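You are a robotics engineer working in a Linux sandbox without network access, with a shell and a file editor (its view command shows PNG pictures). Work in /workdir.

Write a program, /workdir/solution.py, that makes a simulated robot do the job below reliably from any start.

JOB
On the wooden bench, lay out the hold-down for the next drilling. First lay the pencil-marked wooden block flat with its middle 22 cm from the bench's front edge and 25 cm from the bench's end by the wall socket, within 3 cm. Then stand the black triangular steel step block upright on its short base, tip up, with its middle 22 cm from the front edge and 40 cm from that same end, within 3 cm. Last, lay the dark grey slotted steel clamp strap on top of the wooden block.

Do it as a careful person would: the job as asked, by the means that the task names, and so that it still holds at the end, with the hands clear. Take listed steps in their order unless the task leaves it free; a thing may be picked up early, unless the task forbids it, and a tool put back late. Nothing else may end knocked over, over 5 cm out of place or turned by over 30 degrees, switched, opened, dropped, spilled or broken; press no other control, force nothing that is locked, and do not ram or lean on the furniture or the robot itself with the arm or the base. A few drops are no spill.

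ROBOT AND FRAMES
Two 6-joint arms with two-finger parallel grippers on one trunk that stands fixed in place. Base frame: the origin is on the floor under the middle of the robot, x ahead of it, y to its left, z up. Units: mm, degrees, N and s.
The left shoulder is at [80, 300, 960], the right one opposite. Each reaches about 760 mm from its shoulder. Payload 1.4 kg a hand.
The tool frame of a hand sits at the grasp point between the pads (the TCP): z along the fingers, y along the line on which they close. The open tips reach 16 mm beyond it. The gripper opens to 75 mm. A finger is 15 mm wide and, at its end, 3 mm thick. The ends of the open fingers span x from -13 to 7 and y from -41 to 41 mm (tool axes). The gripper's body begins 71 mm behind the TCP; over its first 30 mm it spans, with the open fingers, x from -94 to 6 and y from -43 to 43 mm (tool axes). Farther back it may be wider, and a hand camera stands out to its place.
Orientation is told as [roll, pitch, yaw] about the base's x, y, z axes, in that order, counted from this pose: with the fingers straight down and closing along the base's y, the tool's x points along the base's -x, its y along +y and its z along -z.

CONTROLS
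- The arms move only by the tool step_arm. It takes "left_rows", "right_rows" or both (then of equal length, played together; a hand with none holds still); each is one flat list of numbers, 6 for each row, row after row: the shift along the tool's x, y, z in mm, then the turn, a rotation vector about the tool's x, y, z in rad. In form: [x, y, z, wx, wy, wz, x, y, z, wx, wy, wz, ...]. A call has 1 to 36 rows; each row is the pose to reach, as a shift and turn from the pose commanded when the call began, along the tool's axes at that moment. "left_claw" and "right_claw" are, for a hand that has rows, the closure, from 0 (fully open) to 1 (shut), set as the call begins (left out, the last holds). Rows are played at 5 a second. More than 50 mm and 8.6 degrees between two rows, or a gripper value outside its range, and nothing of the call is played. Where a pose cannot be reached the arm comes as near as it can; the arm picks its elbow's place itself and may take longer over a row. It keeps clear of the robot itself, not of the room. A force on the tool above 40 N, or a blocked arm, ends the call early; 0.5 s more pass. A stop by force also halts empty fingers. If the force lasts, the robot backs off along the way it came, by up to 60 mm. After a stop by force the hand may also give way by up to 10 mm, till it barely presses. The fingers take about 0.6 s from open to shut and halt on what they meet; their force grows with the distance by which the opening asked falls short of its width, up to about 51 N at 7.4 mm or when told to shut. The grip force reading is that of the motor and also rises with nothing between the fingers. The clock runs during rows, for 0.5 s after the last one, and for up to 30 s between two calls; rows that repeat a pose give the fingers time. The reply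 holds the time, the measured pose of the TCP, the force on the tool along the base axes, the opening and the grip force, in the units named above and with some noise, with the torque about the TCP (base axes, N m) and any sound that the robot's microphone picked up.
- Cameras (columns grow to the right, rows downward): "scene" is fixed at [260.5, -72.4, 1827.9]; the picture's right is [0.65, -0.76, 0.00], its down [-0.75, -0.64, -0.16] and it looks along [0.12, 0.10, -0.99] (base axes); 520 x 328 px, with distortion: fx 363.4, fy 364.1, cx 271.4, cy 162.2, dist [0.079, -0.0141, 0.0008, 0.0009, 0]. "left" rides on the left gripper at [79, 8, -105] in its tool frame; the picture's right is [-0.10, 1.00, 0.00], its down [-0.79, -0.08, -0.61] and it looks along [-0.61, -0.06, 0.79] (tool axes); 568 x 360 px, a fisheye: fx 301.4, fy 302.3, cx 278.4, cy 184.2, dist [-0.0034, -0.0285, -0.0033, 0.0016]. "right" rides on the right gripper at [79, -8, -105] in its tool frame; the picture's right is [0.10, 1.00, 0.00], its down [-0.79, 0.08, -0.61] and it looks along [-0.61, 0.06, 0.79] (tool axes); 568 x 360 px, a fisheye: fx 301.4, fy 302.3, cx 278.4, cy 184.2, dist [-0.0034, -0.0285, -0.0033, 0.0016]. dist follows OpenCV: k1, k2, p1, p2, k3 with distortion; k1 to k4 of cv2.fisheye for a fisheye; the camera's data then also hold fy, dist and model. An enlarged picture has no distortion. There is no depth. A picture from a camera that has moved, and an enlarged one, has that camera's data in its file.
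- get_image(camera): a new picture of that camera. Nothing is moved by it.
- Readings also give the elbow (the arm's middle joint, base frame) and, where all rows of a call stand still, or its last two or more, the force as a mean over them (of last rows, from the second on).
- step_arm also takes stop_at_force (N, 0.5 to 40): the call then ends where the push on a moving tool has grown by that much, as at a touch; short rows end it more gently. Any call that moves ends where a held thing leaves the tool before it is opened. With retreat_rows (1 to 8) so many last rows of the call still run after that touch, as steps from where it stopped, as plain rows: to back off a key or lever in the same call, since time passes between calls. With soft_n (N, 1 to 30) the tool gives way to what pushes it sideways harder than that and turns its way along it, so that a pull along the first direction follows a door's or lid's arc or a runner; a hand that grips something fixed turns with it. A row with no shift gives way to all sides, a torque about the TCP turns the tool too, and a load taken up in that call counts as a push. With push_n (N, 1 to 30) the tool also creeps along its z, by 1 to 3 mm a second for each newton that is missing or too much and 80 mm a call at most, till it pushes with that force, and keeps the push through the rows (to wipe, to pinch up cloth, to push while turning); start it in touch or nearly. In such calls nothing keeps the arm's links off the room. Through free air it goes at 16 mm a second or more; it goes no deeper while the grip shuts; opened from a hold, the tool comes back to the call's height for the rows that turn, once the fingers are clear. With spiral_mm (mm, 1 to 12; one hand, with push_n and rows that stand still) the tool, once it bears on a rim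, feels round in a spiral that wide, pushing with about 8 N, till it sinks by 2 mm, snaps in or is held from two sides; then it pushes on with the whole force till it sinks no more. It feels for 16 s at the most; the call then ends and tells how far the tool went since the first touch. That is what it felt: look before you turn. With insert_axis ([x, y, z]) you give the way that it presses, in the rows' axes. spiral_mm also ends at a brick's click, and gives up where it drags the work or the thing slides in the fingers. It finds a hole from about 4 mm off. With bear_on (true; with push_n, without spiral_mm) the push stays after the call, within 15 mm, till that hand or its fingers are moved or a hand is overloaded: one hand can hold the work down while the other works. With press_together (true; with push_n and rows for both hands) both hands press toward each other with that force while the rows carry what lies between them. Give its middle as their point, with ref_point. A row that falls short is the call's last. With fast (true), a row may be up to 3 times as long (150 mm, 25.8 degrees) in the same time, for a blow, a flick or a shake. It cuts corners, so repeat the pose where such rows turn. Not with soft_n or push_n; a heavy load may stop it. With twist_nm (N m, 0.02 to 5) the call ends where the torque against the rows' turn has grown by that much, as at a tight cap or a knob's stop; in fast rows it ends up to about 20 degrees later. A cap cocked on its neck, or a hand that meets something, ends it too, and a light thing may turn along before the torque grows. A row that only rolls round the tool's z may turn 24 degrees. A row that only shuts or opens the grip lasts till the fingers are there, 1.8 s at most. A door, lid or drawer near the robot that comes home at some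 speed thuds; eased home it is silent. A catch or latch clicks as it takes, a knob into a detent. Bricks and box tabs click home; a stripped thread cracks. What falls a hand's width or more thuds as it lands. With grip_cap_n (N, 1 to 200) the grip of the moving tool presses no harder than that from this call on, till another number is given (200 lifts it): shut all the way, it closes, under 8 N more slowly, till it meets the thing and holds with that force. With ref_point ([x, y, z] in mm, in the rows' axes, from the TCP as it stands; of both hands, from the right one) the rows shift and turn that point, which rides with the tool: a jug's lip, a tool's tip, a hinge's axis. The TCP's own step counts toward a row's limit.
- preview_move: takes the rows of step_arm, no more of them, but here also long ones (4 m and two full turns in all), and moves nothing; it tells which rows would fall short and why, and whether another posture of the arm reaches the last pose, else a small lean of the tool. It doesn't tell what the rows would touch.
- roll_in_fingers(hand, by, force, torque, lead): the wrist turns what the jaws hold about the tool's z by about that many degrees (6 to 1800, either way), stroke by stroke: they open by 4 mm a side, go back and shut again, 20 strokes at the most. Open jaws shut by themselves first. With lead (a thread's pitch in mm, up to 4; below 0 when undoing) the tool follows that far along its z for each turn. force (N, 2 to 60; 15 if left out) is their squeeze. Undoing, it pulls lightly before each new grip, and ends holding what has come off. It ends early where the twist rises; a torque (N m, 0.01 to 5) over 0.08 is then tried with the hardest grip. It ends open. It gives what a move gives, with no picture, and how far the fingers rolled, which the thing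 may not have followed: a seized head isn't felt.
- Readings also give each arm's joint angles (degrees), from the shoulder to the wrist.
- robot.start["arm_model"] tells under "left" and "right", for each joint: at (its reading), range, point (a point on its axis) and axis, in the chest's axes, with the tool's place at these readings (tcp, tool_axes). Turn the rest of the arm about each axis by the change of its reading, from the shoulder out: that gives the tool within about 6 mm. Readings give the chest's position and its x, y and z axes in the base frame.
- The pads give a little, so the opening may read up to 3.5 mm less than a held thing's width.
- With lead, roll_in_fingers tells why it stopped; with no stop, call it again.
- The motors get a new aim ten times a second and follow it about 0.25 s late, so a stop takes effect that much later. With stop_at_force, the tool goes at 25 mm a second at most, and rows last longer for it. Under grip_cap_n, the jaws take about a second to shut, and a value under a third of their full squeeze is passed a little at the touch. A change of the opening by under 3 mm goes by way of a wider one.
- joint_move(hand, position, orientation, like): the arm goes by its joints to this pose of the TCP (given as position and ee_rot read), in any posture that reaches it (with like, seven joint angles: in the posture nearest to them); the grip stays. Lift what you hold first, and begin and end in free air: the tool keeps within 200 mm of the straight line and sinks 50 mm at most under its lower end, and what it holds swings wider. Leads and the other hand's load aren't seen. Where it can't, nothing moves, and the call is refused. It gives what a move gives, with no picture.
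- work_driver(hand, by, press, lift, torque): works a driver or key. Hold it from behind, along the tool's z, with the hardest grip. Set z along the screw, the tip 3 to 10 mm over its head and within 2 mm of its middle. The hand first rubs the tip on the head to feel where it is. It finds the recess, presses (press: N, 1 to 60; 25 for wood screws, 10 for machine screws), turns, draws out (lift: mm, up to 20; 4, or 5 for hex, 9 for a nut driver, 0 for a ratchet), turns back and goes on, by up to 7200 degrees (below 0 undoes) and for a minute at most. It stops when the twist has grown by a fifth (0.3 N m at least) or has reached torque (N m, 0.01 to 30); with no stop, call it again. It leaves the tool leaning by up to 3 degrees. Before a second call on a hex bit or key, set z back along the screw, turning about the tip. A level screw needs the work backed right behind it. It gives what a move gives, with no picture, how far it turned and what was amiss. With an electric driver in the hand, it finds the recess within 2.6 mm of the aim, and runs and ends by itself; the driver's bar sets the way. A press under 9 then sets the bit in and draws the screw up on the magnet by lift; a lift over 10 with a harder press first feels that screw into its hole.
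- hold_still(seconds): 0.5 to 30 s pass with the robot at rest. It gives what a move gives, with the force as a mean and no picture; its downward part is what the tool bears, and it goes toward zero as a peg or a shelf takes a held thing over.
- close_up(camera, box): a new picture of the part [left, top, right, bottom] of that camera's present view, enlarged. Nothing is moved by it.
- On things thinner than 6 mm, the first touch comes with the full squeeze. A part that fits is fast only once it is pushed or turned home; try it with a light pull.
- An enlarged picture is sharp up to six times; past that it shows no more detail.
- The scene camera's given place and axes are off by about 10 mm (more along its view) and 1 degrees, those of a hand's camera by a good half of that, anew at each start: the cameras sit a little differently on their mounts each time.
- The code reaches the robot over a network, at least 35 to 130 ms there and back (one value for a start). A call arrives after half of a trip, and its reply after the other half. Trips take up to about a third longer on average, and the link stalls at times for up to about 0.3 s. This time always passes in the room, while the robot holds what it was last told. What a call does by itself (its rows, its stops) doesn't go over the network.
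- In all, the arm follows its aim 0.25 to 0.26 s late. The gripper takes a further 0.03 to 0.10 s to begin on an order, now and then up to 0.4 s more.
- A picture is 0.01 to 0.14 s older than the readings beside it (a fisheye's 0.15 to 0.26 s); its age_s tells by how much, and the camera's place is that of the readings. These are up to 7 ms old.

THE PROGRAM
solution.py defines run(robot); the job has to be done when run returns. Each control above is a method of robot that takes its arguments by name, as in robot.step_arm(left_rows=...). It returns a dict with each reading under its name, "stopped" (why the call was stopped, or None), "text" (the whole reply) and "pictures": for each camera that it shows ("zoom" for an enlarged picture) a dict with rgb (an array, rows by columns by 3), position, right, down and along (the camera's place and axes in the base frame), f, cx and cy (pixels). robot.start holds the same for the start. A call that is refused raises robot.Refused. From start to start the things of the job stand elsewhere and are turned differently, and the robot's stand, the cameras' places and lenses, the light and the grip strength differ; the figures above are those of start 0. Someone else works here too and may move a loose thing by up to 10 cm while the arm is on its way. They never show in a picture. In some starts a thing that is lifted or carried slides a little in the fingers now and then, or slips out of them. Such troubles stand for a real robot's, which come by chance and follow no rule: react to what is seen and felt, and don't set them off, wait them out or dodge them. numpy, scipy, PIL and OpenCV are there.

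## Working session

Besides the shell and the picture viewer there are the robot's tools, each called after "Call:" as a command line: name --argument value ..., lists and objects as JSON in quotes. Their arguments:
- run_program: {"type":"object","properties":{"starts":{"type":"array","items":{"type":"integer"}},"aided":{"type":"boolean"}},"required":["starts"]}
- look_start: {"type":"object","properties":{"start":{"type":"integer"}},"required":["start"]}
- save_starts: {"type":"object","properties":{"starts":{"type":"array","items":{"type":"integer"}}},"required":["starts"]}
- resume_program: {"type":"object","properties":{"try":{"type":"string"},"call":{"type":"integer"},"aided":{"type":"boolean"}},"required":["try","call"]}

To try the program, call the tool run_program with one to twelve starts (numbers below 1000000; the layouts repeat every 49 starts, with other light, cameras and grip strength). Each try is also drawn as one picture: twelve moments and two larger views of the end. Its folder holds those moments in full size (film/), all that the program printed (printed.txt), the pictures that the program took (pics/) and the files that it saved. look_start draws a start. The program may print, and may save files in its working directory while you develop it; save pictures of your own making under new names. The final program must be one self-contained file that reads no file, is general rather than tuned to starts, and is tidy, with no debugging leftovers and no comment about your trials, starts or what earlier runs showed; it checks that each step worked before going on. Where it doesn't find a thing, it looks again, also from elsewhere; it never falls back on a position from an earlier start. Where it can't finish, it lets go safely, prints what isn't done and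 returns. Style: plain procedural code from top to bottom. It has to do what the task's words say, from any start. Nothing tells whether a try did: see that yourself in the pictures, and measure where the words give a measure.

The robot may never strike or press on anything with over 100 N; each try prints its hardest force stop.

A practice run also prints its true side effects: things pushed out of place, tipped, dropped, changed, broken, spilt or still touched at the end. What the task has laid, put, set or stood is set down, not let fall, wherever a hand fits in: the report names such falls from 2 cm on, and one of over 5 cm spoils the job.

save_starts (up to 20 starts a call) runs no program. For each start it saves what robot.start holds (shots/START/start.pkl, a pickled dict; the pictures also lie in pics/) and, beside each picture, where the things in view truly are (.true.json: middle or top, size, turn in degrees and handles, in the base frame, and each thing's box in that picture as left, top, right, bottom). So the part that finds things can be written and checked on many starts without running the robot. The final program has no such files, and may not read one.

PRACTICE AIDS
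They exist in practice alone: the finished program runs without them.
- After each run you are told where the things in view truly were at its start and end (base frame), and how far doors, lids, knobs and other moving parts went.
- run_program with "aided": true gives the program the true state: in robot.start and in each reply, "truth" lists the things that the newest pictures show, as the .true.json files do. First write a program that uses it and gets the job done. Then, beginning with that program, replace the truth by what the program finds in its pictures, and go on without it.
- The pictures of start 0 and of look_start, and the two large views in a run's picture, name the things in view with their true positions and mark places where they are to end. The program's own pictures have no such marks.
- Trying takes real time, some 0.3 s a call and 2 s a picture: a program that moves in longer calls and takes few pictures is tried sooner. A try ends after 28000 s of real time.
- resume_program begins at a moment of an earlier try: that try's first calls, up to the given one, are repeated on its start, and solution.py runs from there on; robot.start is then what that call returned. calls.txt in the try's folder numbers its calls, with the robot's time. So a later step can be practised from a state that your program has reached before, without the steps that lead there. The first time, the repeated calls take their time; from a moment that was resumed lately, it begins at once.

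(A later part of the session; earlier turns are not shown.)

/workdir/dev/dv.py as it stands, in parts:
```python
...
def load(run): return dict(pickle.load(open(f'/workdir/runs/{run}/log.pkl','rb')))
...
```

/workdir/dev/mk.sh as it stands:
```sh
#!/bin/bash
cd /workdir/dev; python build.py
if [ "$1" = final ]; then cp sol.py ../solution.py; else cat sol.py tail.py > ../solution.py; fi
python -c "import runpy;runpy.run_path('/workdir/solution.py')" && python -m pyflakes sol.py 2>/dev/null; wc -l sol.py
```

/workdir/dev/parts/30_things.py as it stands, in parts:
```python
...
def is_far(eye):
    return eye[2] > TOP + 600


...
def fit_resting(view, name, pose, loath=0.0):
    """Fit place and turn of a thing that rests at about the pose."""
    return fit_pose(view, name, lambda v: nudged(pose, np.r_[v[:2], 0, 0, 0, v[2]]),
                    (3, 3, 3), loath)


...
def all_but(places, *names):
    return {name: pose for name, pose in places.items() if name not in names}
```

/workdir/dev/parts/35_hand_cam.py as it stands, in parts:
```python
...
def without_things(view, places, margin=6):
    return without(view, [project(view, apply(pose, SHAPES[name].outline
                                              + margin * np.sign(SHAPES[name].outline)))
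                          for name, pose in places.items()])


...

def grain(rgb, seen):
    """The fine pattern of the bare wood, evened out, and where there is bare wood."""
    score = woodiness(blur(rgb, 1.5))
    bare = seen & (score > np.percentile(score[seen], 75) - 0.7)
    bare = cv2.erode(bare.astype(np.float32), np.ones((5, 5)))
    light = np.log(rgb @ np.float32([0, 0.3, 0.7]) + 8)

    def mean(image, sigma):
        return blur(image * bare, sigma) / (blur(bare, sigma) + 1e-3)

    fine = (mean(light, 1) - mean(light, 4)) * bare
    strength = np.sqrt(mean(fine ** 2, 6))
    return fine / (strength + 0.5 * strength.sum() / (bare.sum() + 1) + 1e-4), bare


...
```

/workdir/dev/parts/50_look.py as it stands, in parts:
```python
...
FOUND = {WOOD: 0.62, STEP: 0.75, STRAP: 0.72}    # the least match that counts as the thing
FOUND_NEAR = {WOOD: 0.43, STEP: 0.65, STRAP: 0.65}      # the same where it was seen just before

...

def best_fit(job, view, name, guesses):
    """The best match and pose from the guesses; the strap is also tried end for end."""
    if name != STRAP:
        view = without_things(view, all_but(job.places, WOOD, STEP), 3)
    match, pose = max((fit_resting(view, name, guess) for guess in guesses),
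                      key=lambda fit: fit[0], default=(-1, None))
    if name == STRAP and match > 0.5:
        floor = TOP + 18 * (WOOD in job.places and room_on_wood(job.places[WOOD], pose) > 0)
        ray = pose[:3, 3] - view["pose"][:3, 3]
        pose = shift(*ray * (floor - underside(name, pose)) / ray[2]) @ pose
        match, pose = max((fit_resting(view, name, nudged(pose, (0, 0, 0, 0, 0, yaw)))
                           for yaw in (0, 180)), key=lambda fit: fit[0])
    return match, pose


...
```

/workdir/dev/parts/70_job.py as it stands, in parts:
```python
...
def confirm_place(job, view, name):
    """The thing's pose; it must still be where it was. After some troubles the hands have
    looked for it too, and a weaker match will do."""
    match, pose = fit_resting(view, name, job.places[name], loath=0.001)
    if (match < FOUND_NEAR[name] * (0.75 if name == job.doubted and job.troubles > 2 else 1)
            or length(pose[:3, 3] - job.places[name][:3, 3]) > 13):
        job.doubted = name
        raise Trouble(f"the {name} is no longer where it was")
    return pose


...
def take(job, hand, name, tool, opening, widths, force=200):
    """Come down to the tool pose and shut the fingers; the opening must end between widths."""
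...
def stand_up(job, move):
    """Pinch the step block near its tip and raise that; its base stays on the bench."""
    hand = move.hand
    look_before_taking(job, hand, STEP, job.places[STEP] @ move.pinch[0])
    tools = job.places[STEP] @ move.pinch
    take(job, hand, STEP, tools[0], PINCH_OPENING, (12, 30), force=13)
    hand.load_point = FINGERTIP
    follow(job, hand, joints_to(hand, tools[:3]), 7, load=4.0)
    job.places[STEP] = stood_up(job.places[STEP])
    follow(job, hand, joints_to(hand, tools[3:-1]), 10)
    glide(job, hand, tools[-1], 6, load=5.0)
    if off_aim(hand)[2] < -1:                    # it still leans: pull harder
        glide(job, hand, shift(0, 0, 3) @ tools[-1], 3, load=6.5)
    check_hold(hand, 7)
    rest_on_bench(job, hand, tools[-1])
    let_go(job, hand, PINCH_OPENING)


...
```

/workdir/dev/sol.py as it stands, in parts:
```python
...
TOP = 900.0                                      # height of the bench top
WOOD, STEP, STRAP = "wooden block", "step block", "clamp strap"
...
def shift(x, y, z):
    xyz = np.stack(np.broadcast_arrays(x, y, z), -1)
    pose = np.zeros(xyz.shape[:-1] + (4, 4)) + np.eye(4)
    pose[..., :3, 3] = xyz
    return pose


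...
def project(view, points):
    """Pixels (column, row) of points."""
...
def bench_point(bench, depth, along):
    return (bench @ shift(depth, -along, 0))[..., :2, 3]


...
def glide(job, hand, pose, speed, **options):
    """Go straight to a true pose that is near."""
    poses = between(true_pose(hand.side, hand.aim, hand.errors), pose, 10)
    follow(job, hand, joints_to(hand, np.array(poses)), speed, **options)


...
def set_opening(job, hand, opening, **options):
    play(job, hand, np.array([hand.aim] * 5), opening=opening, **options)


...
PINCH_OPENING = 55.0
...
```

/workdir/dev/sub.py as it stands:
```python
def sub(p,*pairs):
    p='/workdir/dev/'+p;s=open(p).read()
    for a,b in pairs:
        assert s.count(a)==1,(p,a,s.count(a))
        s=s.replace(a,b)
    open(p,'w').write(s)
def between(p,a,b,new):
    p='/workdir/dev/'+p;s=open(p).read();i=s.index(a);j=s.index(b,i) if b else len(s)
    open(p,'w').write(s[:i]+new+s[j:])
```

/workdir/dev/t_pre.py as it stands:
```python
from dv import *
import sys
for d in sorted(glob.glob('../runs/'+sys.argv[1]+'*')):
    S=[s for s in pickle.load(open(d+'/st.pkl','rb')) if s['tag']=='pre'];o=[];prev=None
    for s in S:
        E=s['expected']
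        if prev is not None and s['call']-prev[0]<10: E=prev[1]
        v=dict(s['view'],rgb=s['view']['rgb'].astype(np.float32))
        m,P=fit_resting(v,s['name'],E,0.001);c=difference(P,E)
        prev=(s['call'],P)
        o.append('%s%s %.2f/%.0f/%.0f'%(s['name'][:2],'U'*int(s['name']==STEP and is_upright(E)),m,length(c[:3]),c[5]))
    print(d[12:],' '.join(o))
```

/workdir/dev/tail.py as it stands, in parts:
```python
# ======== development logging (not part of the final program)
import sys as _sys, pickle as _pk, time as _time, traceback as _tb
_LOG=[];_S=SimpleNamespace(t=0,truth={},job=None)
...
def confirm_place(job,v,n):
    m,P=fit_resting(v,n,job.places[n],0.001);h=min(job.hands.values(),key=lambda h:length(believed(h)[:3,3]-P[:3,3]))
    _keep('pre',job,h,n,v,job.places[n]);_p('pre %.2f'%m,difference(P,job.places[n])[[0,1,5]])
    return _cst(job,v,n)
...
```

Call:
run_program --starts '[9,18,20,21,22,24,26,28,31,32,33,34]' --aided true

```text
start 9: the program ran to its end; ended at 318 s after 140 calls; force stops 0; side effects: none; picture: runs/023_start9/film.png
truly, at the start (base frame, mm): wooden block middle [517.0, 20.0, 909.0], turned 0.0 degrees; side bench top top [693.0, -500.0, 900.0], turned -90.0 degrees; steel step block middle [428.0, -87.0, 913.0], turned -176.0 degrees; steel clamp strap middle [535.0, -205.0, 910.0], turned -90.0 degrees; left side bench drawer middle [566.0, -171.0, 778.0], slid to 0.0 (shut 0.0, open 415.0); microfibre cloth middle [570.0, -558.0, 903.0], its own corners [[451.0, -692.0, 903.0], [694.0, -679.0, 904.0], [684.0, -433.0, 903.0], [440.0, -445.0, 904.0]], 100% lying open
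truly, at the end (base frame, mm): wooden block middle [591.0, -1.0, 909.0], turned 6.0 degrees; side bench top top [693.0, -500.0, 900.0], turned -90.0 degrees; steel step block middle [594.0, -151.0, 942.0], turned 88.0 degrees; steel clamp strap middle [595.0, 3.0, 928.0], turned -83.0 degrees
truly, parts that move: left side bench drawer slides from 0 (shut) to 415 (open) mm: 0 at the start, 0 to 0 on the way, 0 at the end; pack two catch turns from 0 (shut) to 9 (open) degrees: -0 at the start, -0 to -0 on the way, -0 at the end; g clamp screw turns from 5000 (shut) to 0 (open) degrees: -0 at the start, -0 to -0 on the way, -0 at the end

start 18: the program ran to its end; ended at 309 s after 172 calls; force stops 0; side effects: none; picture: runs/023_start18/film.png
truly, at the start (base frame, mm): wooden block middle [556.0, 191.0, 909.0], turned 0.0 degrees; side bench top top [743.0, -500.0, 900.0], turned -90.0 degrees; steel step block middle [478.0, -87.0, 913.0], turned -176.0 degrees; steel clamp strap middle [579.0, -253.0, 910.0], turned -129.0 degrees; left side bench drawer middle [616.0, -171.0, 778.0], slid to 0.0 (shut 0.0, open 415.0); microfibre cloth middle [620.0, -558.0, 903.0], its own corners [[501.0, -692.0, 903.0], [744.0, -679.0, 904.0], [734.0, -433.0, 903.0], [490.0, -445.0, 904.0]], 100% lying open
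truly, at the end (base frame, mm): wooden block middle [639.0, -3.0, 909.0], turned -12.0 degrees; side bench top top [743.0, -500.0, 900.0], turned -90.0 degrees; steel step block middle [639.0, -151.0, 942.0], turned -74.0 degrees; steel clamp strap middle [622.0, 5.0, 928.0], turned -87.0 degrees
truly, parts that move: left side bench drawer slides from 0 (shut) to 415 (open) mm: 0 at the start, 0 to 0 on the way, 0 at the end; pack two catch turns from 0 (shut) to 9 (open) degrees: -0 at the start, -0 to -0 on the way, -0 at the end; g clamp screw turns from 5000 (shut) to 0 (open) degrees: -0 at the start, -0 to -0 on the way, -0 at the end; g clamp pad slides from -25 (shut) to 42 (open) mm: -0 at the start, -0 to -0 on the way, -0 at the end

start 20: the program ran to its end; ended at 465 s after 262 calls; force stops 0; side effects: none; picture: runs/023_start20/film.png
truly, at the start (base frame, mm): wooden block middle [505.0, 222.0, 909.0], turned 0.0 degrees; side bench top top [743.0, -450.0, 900.0], turned -90.0 degrees; steel step block middle [478.0, -37.0, 913.0], turned -176.0 degrees; steel clamp strap middle [571.0, -190.0, 910.0], turned 76.0 degrees; left side bench drawer middle [616.0, -121.0, 778.0], slid to 0.0 (shut 0.0, open 415.0); microfibre cloth middle [620.0, -508.0, 903.0], its own corners [[501.0, -642.0, 903.0], [744.0, -629.0, 904.0], [734.0, -383.0, 903.0], [490.0, -395.0, 904.0]], 100% lying open; spare cap screw middle [518.0, -690.0, 916.0], turned 0.0 degrees
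truly, at the end (base frame, mm): wooden block middle [640.0, 50.0, 909.0], turned 0.0 degrees; side bench top top [743.0, -450.0, 900.0], turned -90.0 degrees; steel step block middle [636.0, -95.0, 942.0], turned 99.0 degrees; steel clamp strap middle [635.0, 45.0, 928.0], turned -95.0 degrees; spare cap screw middle [518.0, -690.0, 916.0], turned 0.0 degrees
truly, parts that move: left side bench drawer slides from 0 (shut) to 415 (open) mm: 0 at the start, 0 to 0 on the way, 0 at the end; pack two catch turns from 0 (shut) to 9 (open) degrees: -0 at the start, -0 to -0 on the way, -0 at the end; g clamp screw turns from 5000 (shut) to 0 (open) degrees: -0 at the start, -0 to -0 on the way, -0 at the end; g clamp pad slides from -25 (shut) to 42 (open) mm: -0 at the start, -0 to -0 on the way, -0 at the end

start 21: the program ran to its end; ended at 258 s after 137 calls; force stops 0; side effects: none; picture: runs/023_start21/film.png
truly, at the start (base frame, mm): wooden block middle [463.0, 110.0, 909.0], turned 0.0 degrees; side bench top top [643.0, -500.0, 900.0], turned -90.0 degrees; steel step block middle [378.0, -87.0, 913.0], turned -176.0 degrees; steel clamp strap middle [533.0, -360.0, 910.0], turned -31.0 degrees; microfibre cloth middle [520.0, -558.0, 903.0], its own corners [[401.0, -692.0, 903.0], [644.0, -679.0, 904.0], [634.0, -433.0, 903.0], [390.0, -445.0, 904.0]], 100% lying open; spare cap screw middle [418.0, -740.0, 916.0], turned 0.0 degrees
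truly, at the end (base frame, mm): wooden block middle [540.0, -4.0, 909.0], turned 6.0 degrees; side bench top top [643.0, -500.0, 900.0], turned -90.0 degrees; steel step block middle [537.0, -154.0, 942.0], turned 131.0 degrees; steel clamp strap middle [542.0, -2.0, 928.0], turned -84.0 degrees; spare cap screw middle [418.0, -740.0, 916.0], turned 0.0 degrees; microfibre cloth middle [520.0, -558.0, 903.0], its own corners [[401.0, -692.0, 903.0], [644.0, -679.0, 904.0], [634.0, -433.0, 903.0], [390.0, -445.0, 904.0]], 100% lying open
truly, parts that move: pack two catch turns from 0 (shut) to 9 (open) degrees: -0 at the start, -0 to -0 on the way, -0 at the end; left side bench drawer slides from 0 (shut) to 415 (open) mm: 0 at the start, 0 to 0 on the way, 0 at the end; g clamp screw turns from 5000 (shut) to 0 (open) degrees: -0 at the start, -0 to -0 on the way, -0 at the end; g clamp pad slides from -25 (shut) to 42 (open) mm: -0 at the start, -0 to -0 on the way, -0 at the end

start 22: the program ran to its end; ended at 231 s after 112 calls; force stops 0; side effects: none; picture: runs/023_start22/film.png
truly, at the start (base frame, mm): wooden block middle [488.0, 272.0, 909.0], turned 0.0 degrees; side bench top top [693.0, -450.0, 900.0], turned -90.0 degrees; steel step block middle [428.0, -37.0, 913.0], turned -176.0 degrees; steel clamp strap middle [575.0, -263.0, 910.0], turned 162.0 degrees; left side bench drawer middle [566.0, -121.0, 778.0], slid to 0.0 (shut 0.0, open 415.0); microfibre cloth middle [570.0, -508.0, 903.0], its own corners [[451.0, -642.0, 903.0], [694.0, -629.0, 904.0], [684.0, -383.0, 903.0], [440.0, -395.0, 904.0]], 100% lying open
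truly, at the end (base frame, mm): wooden block middle [488.0, 272.0, 909.0], turned 0.0 degrees; side bench top top [693.0, -450.0, 900.0], turned -90.0 degrees; steel step block middle [428.0, -37.0, 913.0], turned -176.0 degrees; steel clamp strap middle [575.0, -263.0, 910.0], turned 162.0 degrees; microfibre cloth middle [570.0, -508.0, 903.0], its own corners [[451.0, -642.0, 903.0], [694.0, -629.0, 904.0], [684.0, -383.0, 903.0], [440.0, -395.0, 904.0]], 100% lying open
truly, parts that move: left side bench drawer slides from 0 (shut) to 415 (open) mm: 0 at the start, 0 to 0 on the way, 0 at the end; pack two catch turns from 0 (shut) to 9 (open) degrees: -0 at the start, -0 to -0 on the way, -0 at the end; g clamp screw turns from 5000 (shut) to 0 (open) degrees: -0 at the start, -0 to -0 on the way, -0 at the end

start 24: the program ran to its end; ended at 338 s after 196 calls; force stops 0; side effects: none; picture: runs/023_start24/film.png
truly, at the start (base frame, mm): wooden block middle [511.0, 94.0, 909.0], turned 0.0 degrees; side bench top top [693.0, -500.0, 900.0], turned -90.0 degrees; steel step block middle [428.0, -87.0, 913.0], turned -176.0 degrees; steel clamp strap middle [423.0, -248.0, 910.0], turned 65.0 degrees; left side bench drawer middle [566.0, -171.0, 778.0], slid to 0.0 (shut 0.0, open 415.0); microfibre cloth middle [570.0, -558.0, 903.0], its own corners [[451.0, -692.0, 903.0], [694.0, -679.0, 904.0], [684.0, -433.0, 903.0], [440.0, -445.0, 904.0]], 100% lying open
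truly, at the end (base frame, mm): wooden block middle [591.0, -2.0, 909.0], turned 5.0 degrees; side bench top top [693.0, -500.0, 900.0], turned -90.0 degrees; steel step block middle [586.0, -143.0, 942.0], turned 86.0 degrees; steel clamp strap middle [590.0, 5.0, 928.0], turned 96.0 degrees; spare cap screw middle [468.0, -740.0, 916.0], turned 0.0 degrees
truly, parts that move: left side bench drawer slides from 0 (shut) to 415 (open) mm: 0 at the start, 0 to 0 on the way, 0 at the end; pack two catch turns from 0 (shut) to 9 (open) degrees: -0 at the start, -0 to -0 on the way, -0 at the end; g clamp screw turns from 5000 (shut) to 0 (open) degrees: -0 at the start, -0 to -0 on the way, -0 at the end; g clamp pad slides from -25 (shut) to 42 (open) mm: -0 at the start, -0 to -0 on the way, -0 at the end

start 26: the program ran to its end; ended at 265 s after 149 calls; force stops 0; side effects: none; picture: runs/023_start26/film.png
truly, at the start (base frame, mm): wooden block middle [471.0, 134.0, 909.0], turned 0.0 degrees; side bench top top [693.0, -500.0, 900.0], turned -90.0 degrees; steel step block middle [428.0, -87.0, 913.0], turned -176.0 degrees; steel clamp strap middle [548.0, -258.0, 910.0], turned 108.0 degrees; left side bench drawer middle [566.0, -171.0, 778.0], slid to 0.0 (shut 0.0, open 415.0); microfibre cloth middle [570.0, -558.0, 903.0], its own corners [[451.0, -692.0, 903.0], [694.0, -679.0, 904.0], [684.0, -433.0, 903.0], [440.0, -445.0, 904.0]], 100% lying open
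truly, at the end (base frame, mm): wooden block middle [592.0, 0.0, 909.0], turned 0.0 degrees; side bench top top [693.0, -500.0, 900.0], turned -90.0 degrees; steel step block middle [587.0, -149.0, 942.0], turned 100.0 degrees; steel clamp strap middle [589.0, 2.0, 928.0], turned 90.0 degrees
truly, parts that move: left side bench drawer slides from 0 (shut) to 415 (open) mm: 0 at the start, 0 to 0 on the way, 0 at the end; pack two catch turns from 0 (shut) to 9 (open) degrees: -0 at the start, -0 to -0 on the way, -0 at the end; g clamp screw turns from 5000 (shut) to 0 (open) degrees: -0 at the start, -0 to -0 on the way, -0 at the end

start 28: the program ran to its end; ended at 301 s after 171 calls; force stops 0; side effects: none; picture: runs/023_start28/film.png
truly, at the start (base frame, mm): wooden block middle [462.0, 196.0, 909.0], turned 0.0 degrees; side bench top top [693.0, -400.0, 900.0], turned -90.0 degrees; steel step block middle [428.0, 13.0, 913.0], turned -176.0 degrees; steel clamp strap middle [546.0, -183.0, 910.0], turned -109.0 degrees; microfibre cloth middle [570.0, -458.0, 903.0], its own corners [[451.0, -592.0, 903.0], [694.0, -579.0, 904.0], [684.0, -333.0, 903.0], [440.0, -345.0, 904.0]], 100% lying open; left side bench drawer middle [566.0, -71.0, 778.0], slid to 0.0 (shut 0.0, open 415.0); spare cap screw middle [468.0, -640.0, 916.0], turned 0.0 degrees
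truly, at the end (base frame, mm): wooden block middle [586.0, 94.0, 909.0], turned 6.0 degrees; side bench top top [693.0, -400.0, 900.0], turned -90.0 degrees; steel step block middle [590.0, -53.0, 942.0], turned -127.0 degrees; steel clamp strap middle [575.0, 96.0, 928.0], turned -73.0 degrees; spare cap screw middle [468.0, -640.0, 916.0], turned 0.0 degrees; microfibre cloth middle [570.0, -458.0, 903.0], its own corners [[451.0, -592.0, 903.0], [694.0, -579.0, 904.0], [684.0, -333.0, 903.0], [440.0, -345.0, 904.0]], 100% lying open
truly, parts that move: left side bench drawer slides from 0 (shut) to 415 (open) mm: 0 at the start, 0 to 0 on the way, 0 at the end; pack two catch turns from 0 (shut) to 9 (open) degrees: -0 at the start, -0 to -0 on the way, -0 at the end; g clamp screw turns from 5000 (shut) to 0 (open) degrees: -0 at the start, -0 to -0 on the way, -0 at the end; g clamp pad slides from -25 (shut) to 42 (open) mm: -0 at the start, -0 to -0 on the way, -0 at the end

start 31: the program ran to its end; ended at 320 s after 178 calls; force stops 0; side effects: none; picture: runs/023_start31/film.png
truly, at the start (base frame, mm): wooden block middle [538.0, 82.0, 909.0], turned 0.0 degrees; side bench top top [743.0, -500.0, 900.0], turned -90.0 degrees; steel step block middle [478.0, -87.0, 913.0], turned -176.0 degrees; steel clamp strap middle [607.0, -372.0, 910.0], turned -115.0 degrees; left side bench drawer middle [616.0, -171.0, 778.0], slid to 0.0 (shut 0.0, open 415.0); microfibre cloth middle [620.0, -558.0, 903.0], its own corners [[501.0, -692.0, 903.0], [744.0, -679.0, 904.0], [734.0, -433.0, 903.0], [490.0, -445.0, 904.0]], 100% lying open
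truly, at the end (base frame, mm): wooden block middle [642.0, -3.0, 909.0], turned -12.0 degrees; side bench top top [743.0, -500.0, 900.0], turned -90.0 degrees; steel step block middle [636.0, -146.0, 942.0], turned 94.0 degrees; steel clamp strap middle [630.0, 4.0, 928.0], turned -86.0 degrees
truly, parts that move: left side bench drawer slides from 0 (shut) to 415 (open) mm: 0 at the start, 0 to 0 on the way, 0 at the end; pack two catch turns from 0 (shut) to 9 (open) degrees: -0 at the start, -0 to -0 on the way, -0 at the end; g clamp screw turns from 5000 (shut) to 0 (open) degrees: -0 at the start, -0 to -0 on the way, -0 at the end; g clamp pad slides from -25 (shut) to 42 (open) mm: -0 at the start, -0 to -0 on the way, -0 at the end

start 32: the program ran to its end; ended at 370 s after 194 calls; force stops 0; side effects: none; picture: runs/023_start32/film.png
truly, at the start (base frame, mm): wooden block middle [523.0, 140.0, 909.0], turned 0.0 degrees; side bench top top [693.0, -450.0, 900.0], turned -90.0 degrees; steel step block middle [428.0, -37.0, 913.0], turned -176.0 degrees; steel clamp strap middle [392.0, -190.0, 910.0], turned 4.0 degrees; left side bench drawer middle [566.0, -121.0, 778.0], slid to 0.0 (shut 0.0, open 415.0); microfibre cloth middle [570.0, -508.0, 903.0], its own corners [[451.0, -642.0, 903.0], [694.0, -629.0, 904.0], [684.0, -383.0, 903.0], [440.0, -395.0, 904.0]], 100% lying open; spare cap screw middle [468.0, -690.0, 916.0], turned 0.0 degrees
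truly, at the end (base frame, mm): wooden block middle [589.0, 48.0, 909.0], turned 6.0 degrees; side bench top top [693.0, -450.0, 900.0], turned -90.0 degrees; steel step block middle [584.0, -95.0, 942.0], turned 104.0 degrees; steel clamp strap middle [591.0, 42.0, 928.0], turned -84.0 degrees; spare cap screw middle [468.0, -690.0, 916.0], turned 0.0 degrees
truly, parts that move: left side bench drawer slides from 0 (shut) to 415 (open) mm: 0 at the start, 0 to 0 on the way, 0 at the end; pack two catch turns from 0 (shut) to 9 (open) degrees: -0 at the start, -0 to -0 on the way, -0 at the end; g clamp screw turns from 5000 (shut) to 0 (open) degrees: -0 at the start, -0 to -0 on the way, -0 at the end; g clamp pad slides from -25 (shut) to 42 (open) mm: -0 at the start, -0 to -0 on the way, -0 at the end

start 33: the program ran to its end; ended at 251 s after 128 calls; force stops 0; side effects: none; picture: runs/023_start33/film.png
truly, at the start (base frame, mm): wooden block middle [478.0, 13.0, 909.0], turned 0.0 degrees; side bench top top [643.0, -500.0, 900.0], turned -90.0 degrees; steel step block middle [378.0, -87.0, 913.0], turned -176.0 degrees; steel clamp strap middle [493.0, -236.0, 910.0], turned -96.0 degrees; microfibre cloth middle [520.0, -558.0, 903.0], its own corners [[401.0, -692.0, 903.0], [644.0, -679.0, 904.0], [634.0, -433.0, 903.0], [390.0, -445.0, 904.0]], 100% lying open; spare cap screw middle [418.0, -740.0, 916.0], turned 0.0 degrees
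truly, at the end (base frame, mm): wooden block middle [544.0, 5.0, 909.0], turned 5.0 degrees; side bench top top [643.0, -500.0, 900.0], turned -90.0 degrees; steel step block middle [533.0, -148.0, 942.0], turned 104.0 degrees; steel clamp strap middle [543.0, 9.0, 928.0], turned -85.0 degrees; spare cap screw middle [418.0, -740.0, 916.0], turned 0.0 degrees; microfibre cloth middle [520.0, -558.0, 903.0], its own corners [[401.0, -692.0, 903.0], [644.0, -679.0, 904.0], [634.0, -433.0, 903.0], [390.0, -445.0, 904.0]], 100% lying open
truly, parts that move: pack two catch turns from 0 (shut) to 9 (open) degrees: -0 at the start, -0 to -0 on the way, -0 at the end; left side bench drawer slides from 0 (shut) to 415 (open) mm: 0 at the start, 0 to 0 on the way, 0 at the end; g clamp screw turns from 5000 (shut) to 0 (open) degrees: -0 at the start, -0 to -0 on the way, -0 at the end; g clamp pad slides from -25 (shut) to 42 (open) mm: -0 at the start, -0 to -0 on the way, -0 at the end

start 34: the program ran to its end; ended at 269 s after 139 calls; force stops 0; side effects: none; picture: runs/023_start34/film.png
truly, at the start (base frame, mm): wooden block middle [470.0, 112.0, 909.0], turned 0.0 degrees; side bench top top [693.0, -500.0, 900.0], turned -90.0 degrees; steel step block middle [428.0, -87.0, 913.0], turned -176.0 degrees; steel clamp strap middle [474.0, -292.0, 910.0], turned 101.0 degrees; left side bench drawer middle [566.0, -171.0, 778.0], slid to 0.0 (shut 0.0, open 415.0); microfibre cloth middle [570.0, -558.0, 903.0], its own corners [[451.0, -692.0, 903.0], [694.0, -679.0, 904.0], [684.0, -433.0, 903.0], [440.0, -445.0, 904.0]], 100% lying open
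truly, at the end (base frame, mm): wooden block middle [589.0, -6.0, 909.0], turned 0.0 degrees; side bench top top [693.0, -500.0, 900.0], turned -90.0 degrees; steel step block middle [583.0, -146.0, 942.0], turned 71.0 degrees; steel clamp strap middle [580.0, -2.0, 928.0], turned 90.0 degrees
truly, parts that move: left side bench drawer slides from 0 (shut) to 415 (open) mm: 0 at the start, 0 to 0 on the way, 0 at the end; pack two catch turns from 0 (shut) to 9 (open) degrees: -0 at the start, -0 to -0 on the way, -0 at the end; g clamp screw turns from 5000 (shut) to 0 (open) degrees: -0 at the start, -0 to -0 on the way, -0 at the end
```

```bash
cd /workdir/runs; cut -c1-130 023_start22/out.txt | head -16; for d in 023*; do echo $d $(grep -c PINCH $d/out.txt) pinches $(grep -c MOVE $d/out.txt) moves $(grep "Trouble" $d/out.txt | cut -c10-62| sort | uniq -c); done
```

```text
#20 look l True m0.96 [ 0.2 -0.2 -0.2  0.1  1.6 -1.3]
#24 look r True m0.90 [-0.1  0.3  0.2  1.   1.7 -0.4]
#25 bench [379.3 289.3] 0.1 lift -21
#25 PLACES strp 207,556 z0 y-108 r0 | wood 120,23 z0 y1 r0 | step 60,332 z0 y-175 r0
#25 MOVE left wood 220,250 z0 y1 r0 c0 t40  h20 0s
#28 look l True m0.96 [ 0.2 -0.2 -0.2  0.3  1.6 -1.4]
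#28 pre 0.31 [-0.2 -2.3 -0.6]
Trouble: the wooden block is no longer where it was
#36 PLACES strp 207,556 z0 y-108 r0 | wood 120,23 z0 y1 r0 | step 60,332 z0 y-176 r0
#36 MOVE left wood 220,250 z0 y1 r0 c1 t40  h20 0s
#39 look l True m0.96 [ 0.2 -0.2 -0.2  0.4  1.6 -1.4]
#39 pre 0.29 [ 1.4 -2.4  2.5]
Trouble: the wooden block is no longer where it was
#50 look l True m0.96 [ 0.1 -0.2 -0.1  0.2  1.8 -1.7]
#51 PLACES strp 207,556 z0 y-108 r0 | step 60,332 z0 y-175 r0 | wood 119,23 z0 y0 r0
#51 MOVE left wood 220,250 z0 y6 r0 c1 t40  h20 0s
023_start18 1 pinches 4 moves 1 stopped in row 4 (left hand): the held thing left the
023_start20 1 pinches 7 moves 1 the clamp strap is no longer where it was 1 the step block is no longer where it was
023_start21 1 pinches 3 moves
023_start22 0 pinches 6 moves 6 the wooden block is no longer where it was
023_start24 2 pinches 4 moves 1 stopped in row 8 (left hand): the held thing left the 1 the wooden block is no longer where it was
023_start26 1 pinches 3 moves
023_start28 1 pinches 4 moves 1 stopped in row 9 (left hand): the held thing left the
023_start31 2 pinches 3 moves 1 stopped in row 9 (left hand): the held thing left the
023_start32 1 pinches 5 moves 1 the clamp strap is no longer where it was
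023_start33 1 pinches 3 moves
023_start34 1 pinches 3 moves
023_start9 1 pinches 3 moves
```

```bash
cd /workdir/dev; python - <<'E'
from sub import *
sub('parts/35_hand_cam.py',('''def grain(rgb, seen):''','''def without_floor(view, bench):
    """The view of a hand's camera with what lies beside the bench top marked as not seen."""
    corners = np.array([(3, 3), (3, 1400), (640, 1400), (640, 3), (3, 3)])
    rim = bench_point(bench, *np.vstack(np.linspace(corners[:-1], corners[1:], 200, axis=1)).T)
    pixels = project(view, np.c_[rim, np.full(len(rim), TOP)]).astype(np.int32)
    return dict(view, seen=cv2.fillPoly(np.uint8(0 * view["seen"]), [pixels], 1) & view["seen"] > 0)


def grain(rgb, seen):'''))
sub('parts/50_look.py',('''def best_fit(job, view, name, guesses):
    """The best match and pose from the guesses; the strap is also tried end for end."""
    if name != STRAP:
        view = without_things(view, all_but(job.places, WOOD, STEP), 3)
''','''def view_for(job, view, name):
    """The view without the parts that would mislead a fit of this thing."""
    if name == WOOD and not is_far(view["pose"][:3, 3]):
        view = without_floor(view, job.bench)
    return without_things(view, all_but(job.places, WOOD, STEP, name), 3)


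def best_fit(job, view, name, guesses):
    """The best match and pose from the guesses; the strap is also tried end for end."""
    view = view_for(job, view, name)
'''))
sub('parts/70_job.py',('fit_resting(view, name, job.places[name], loath=0.001)','fit_resting(view_for(job, view, name), name, job.places[name], loath=0.001)'))
sub('tail.py',('m,P=fit_resting(v,n,','m,P=fit_resting(view_for(job,v,n),n,'))
sub('t_pre.py',("m,P=fit_resting(v,s['name'],E,0.001)","m,P=fit_resting(view_for(SimpleNamespace(**s),v,s['name']),s['name'],E,0.001)"),
("o.append(","R.setdefault(s['name'],[]).append((round(m,2),d[8:],s['call']));o.append("),("import sys","import sys;R={}"),("    print(d[12:],' '.join(o))","for n,r in R.items(): print(n,len(r),' '.join('%.2f:%s#%d'%(m,d.replace('_start','/')[1:],c) for m,d,c in sorted(r) if m<(.62 if n==WOOD else .8)))"))
E
python t_pre.py "02[123]"; cd ../runs; for d in 023_start{18,24,28,31}; do echo == $d; grep -B6 -A1 "held thing left" $d/out.txt | grep -v "look . True\| pre \|Trouble" | cut -c1-120;  done
```

```text
wooden block 83 0.04:22/27#30 0.07:23/24#35 0.09:21/15#32 0.10:22/4#28 0.12:22/30#32 0.15:22/13#31 0.16:22/10#32 0.56:23/24#56 0.58:21/1#29
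step block 145 0.07:22/9#110 0.07:22/9#213 0.11:22/9#114 0.11:22/9#209 0.12:22/9#232 0.13:22/14#55 0.15:21/19#96 0.16:22/9#194 0.21:22/9#236 0.35:22/9#255 0.35:22/9#262 0.64:23/20#92 0.68:22/14#100 0.73:21/25#97 0.73:23/20#116
clamp strap 133 -0.00:23/32#121 0.01:22/16#116 0.06:23/20#181 0.07:21/42#151 0.53:22/25#131 0.58:22/25#158 0.60:22/25#154 0.61:22/25#135 0.62:22/25#118 0.76:21/19#175 0.76:22/7#125
== 023_start18
#55 PLACES strp 164,505 z0 y-39 r0 | wood 224,252 z0 y-12 r0 | step 61,336 z0 y-176 r0
#55 PINCH left c0.1 2s
#66 took w 22.3 [ 1.6 -1.1 -0.4] T[479.0, -88.0, 913.0] y87.0 t90 [900.0, 925.0]
#83 PLACES strp 164,505 z0 y-39 r0 | wood 224,252 z0 y-12 r0 | step 101,339 z0 y9 r2
== 023_start24
#79 PLACES strp 55,501 z0 y155 r0 | wood 224,252 z0 y5 r0 | step 61,340 z0 y-176 r0
#79 PINCH left c0.0 1s
#89 took w 22.1 [-0.3  1.  -1.6] T[428.0, -87.0, 913.0] y-172.0 t90 [900.0, 925.0]
#105 PLACES strp 55,501 z0 y155 r0 | wood 224,252 z0 y5 r0 | step 88,339 z0 y180 r0
== 023_start28
#25 PLACES strp 178,531 z0 y-19 r0 | wood 95,152 z0 y-0 r0 | step 62,337 z0 y-176 r0
#25 MOVE left wood 220,250 z0 y6 r0 c0 t35  h20 0s
#34 took w 49.4 [-0.1 -0.1  1. ] T[462.0, 194.0, 909.0] y0.0 t0 [900.0, 919.0]
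#50 PLACES strp 178,531 z0 y-19 r0 | wood 105,161 z0 y1 r0 | step 62,337 z0 y-176 r0
== 023_start31
#57 PLACES strp 189,622 z0 y-24 r0 | wood 224,252 z0 y-12 r0 | step 61,338 z0 y-175 r0
#57 PINCH left c0.1 2s
#68 took w 22.0 [ 0.4 -0.8 -1.5] T[478.0, -87.0, 913.0] y-142.0 t90 [900.0, 925.0]
#84 PLACES strp 189,622 z0 y-24 r0 | wood 224,252 z0 y-12 r0 | step 77,334 z0 y179 r0
```

```bash
cd /workdir/dev; sed -i 's/STEP: 0.65, STRAP: 0.65}/STEP: 0.55, STRAP: 0.62}/' parts/50_look.py; cat > t_pinch.py <<'E'
import pickle,glob,sys,re,numpy as np
for d in sorted(glob.glob('../runs/'+sys.argv[1]+'*')):
    T=[l for l in open(d+'/out.txt')];L=None
    for i,l in enumerate(T):
        if 'PINCH' not in l: continue
        seg=[];
        for m in T[i+1:]:
            seg.append(m)
            if 'PLACES' in m: break
        took=[m for m in seg if 'took' in m]
        if not took: continue
        L=L or pickle.load(open(d+'/log.pkl','rb'));c=int(took[0].split()[0][1:]);side=l.split()[2];o=[]
        pre=[m for m in seg if ' pre ' in m][-1].split('pre')[1].strip()[5:]
        for n,k,r in L[c:c+5]:
            t=[t for t in r.get('truth') or [] if 'step' in t['name']]
            if n=='step_arm' and side+'_rows' in k: o.append('%.1f/%s%s'%(r[side+'_grip_width'],t[0]['tilt'] if t else '?','!' if r['stopped'] else ''))
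        print(d[9:].replace('_start','/'),side[0],pre.replace(' ',',').replace(',,',','),' '.join(o),seg[-1].split('step')[1].split()[3])
E
python t_pinch.py "02[123]"
```

```text
21/0 l [3.4,0.6,0.2] 19.4/90 19.4/68 16.9/15 16.9/1 16.9/1 r2
21/1 l [5.9,0.1,0.2] 22.1/90 22.1/74 19.4/39 19.4/29 19.4/29 r0
21/1 l [,4.8,0.1,-0.3] 22.1/90 22.1/75 19.4/22 19.2/5 19.4/3 r2
21/15 l [3.3,0.9,0.4] 19.6/90 19.6/79 19.6/35 19.3/19 19.6/18 r2
21/19 r [-0.2,-2.1,-0.2] 22.2/90 22.1/74 19.5/1 6.8/0! 0.0/0 r2
21/25 l [,4.3,1.3,-0.5] 22.1/90 22.1/67 19.4/20 19.4/1 19.4/2 r2
21/3 l [4.1,1.1,0.2] 22.1/90 22.1/77 22.1/33 22.1/6 22.1/1 r2
21/42 l [1.8,2.5,0.6] 19.8/90 19.4/81 19.4/29 19.4/12 19.4/8 r2
22/10 l [0.8,0.3,0.1] 19.4/90 19.4/69 16.7/23 16.7/9 16.7/7 r2
22/13 l [0.9,1.,0.3] 19.8/90 19.4/79 19.4/26 17.1/2 16.7/0 r2
22/14 l [0.7,1.,0.,] 19.8/90 19.4/71 19.4/16 19.4/2 19.4/3 r2
22/16 l [,0.5,0.4,-0.1] 19.6/90 19.6/76 19.6/26 19.6/3 19.6/0 r2
22/17 l [0.3,0.8,0.,] 22.1/90 22.1/71 19.6/18 19.5/2 19.5/0 r2
22/25 l [,1.9,1.,-0.3] 22.1/90 22.1/67 19.4/0 19.4/3 19.4/5 r2
22/27 l [1.9,1.3,0.4] 19.6/90 19.6/75 19.6/24 19.6/1 19.6/1 r2
22/30 l [0.9,2.,0.5] 19.7/90 19.7/78 17.0/19 16.8/0 16.8/1 r2
22/4 l [,0.5,-0.1,-0.1] 19.6/90 19.5/81 19.5/34 19.5/18 19.5/16 r2
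22/6 l [1.1,1.7,0.1] 22.1/90 22.1/72 19.6/22 19.6/5 19.6/1 r2
22/7 l [,0.6,2.1,-0.1] 22.0/90 22.0/75 19.4/28 19.4/14 19.4/10 r2
22/9 l [,2.3,0.,-0.3] 19.6/90 19.4/80 19.6/35 19.6/15 19.6/5 r2
23/18 l [3.2,2.,0.1] 22.3/90 22.0/74 22.0/24 9.9/0! r2
23/20 l [,0.5,1.6,-0.1] 22.1/90 22.1/70 19.6/31 19.3/19 19.6/17 r2
23/21 l [0.6,1.1,0.2] 19.6/90 19.6/69 16.8/23 16.8/11 16.8/9 r2
23/24 l [,0.6,2.,-0.2] 22.1/90 22.1/72 10.2/90! 55.0/90 r0
23/24 l [,0.6,1.7,-0.2] 22.2/90 22.1/78 19.5/22 19.3/1 19.5/1 r2
23/26 l [,1.3,-0.1,0.,] 19.6/90 19.6/85 19.6/38 19.4/20 19.6/4 r2
23/28 l [2.,1.4,0.3] 22.3/90 22.1/72 19.5/33 19.5/21 19.5/20 r2
23/31 l [,1.8,0.5,-0.4] 22.0/90 22.0/76 11.2/90! 55.2/90 r0
23/31 l [,2.1,1.6,-0.,] 19.5/90 19.5/79 19.5/40 19.5/6 19.5/2 r2
23/32 l [0.4,2.,0.,] 22.1/90 21.8/75 19.6/18 19.6/0 19.6/1 r2
23/33 l [,0.6,-0.,,0.,] 19.4/90 19.4/82 19.4/39 19.4/22 19.4/3 r2
23/34 l [2.6,1.5,0.3] 22.1/90 22.1/73 19.6/22 19.4/6 19.6/3 r2
23/9 l [,3.2,-0.3,-0.5] 19.6/90 19.6/81 19.6/33 19.4/18 19.6/14 r2
```

```bash
cd /workdir/dev; python - <<'E'
from sub import *
sub('parts/70_job.py',('''    tools = job.places[STEP] @ move.pinch
    take(job, hand, STEP, tools[0], PINCH_OPENING, (12, 30), force=13)
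''','''    take(job, hand, STEP, job.places[STEP] @ move.pinch[0], PINCH_OPENING, (12, 30), force=13)
    # Ease the grip and go on by a stair's depth, so that the fingertip sits well in a stair.
    tools = job.places[STEP] @ shift(-4.5, 0, 0) @ move.pinch
    set_opening(job, hand, hand.width + 2)
    glide(job, hand, tools[0], 2)
    set_opening(job, hand, 0)
'''))
sub('t_pinch.py',('L[c:c+5]','L[c:c+8]'))
E
./mk.sh
```

```text
1537 sol.py
```

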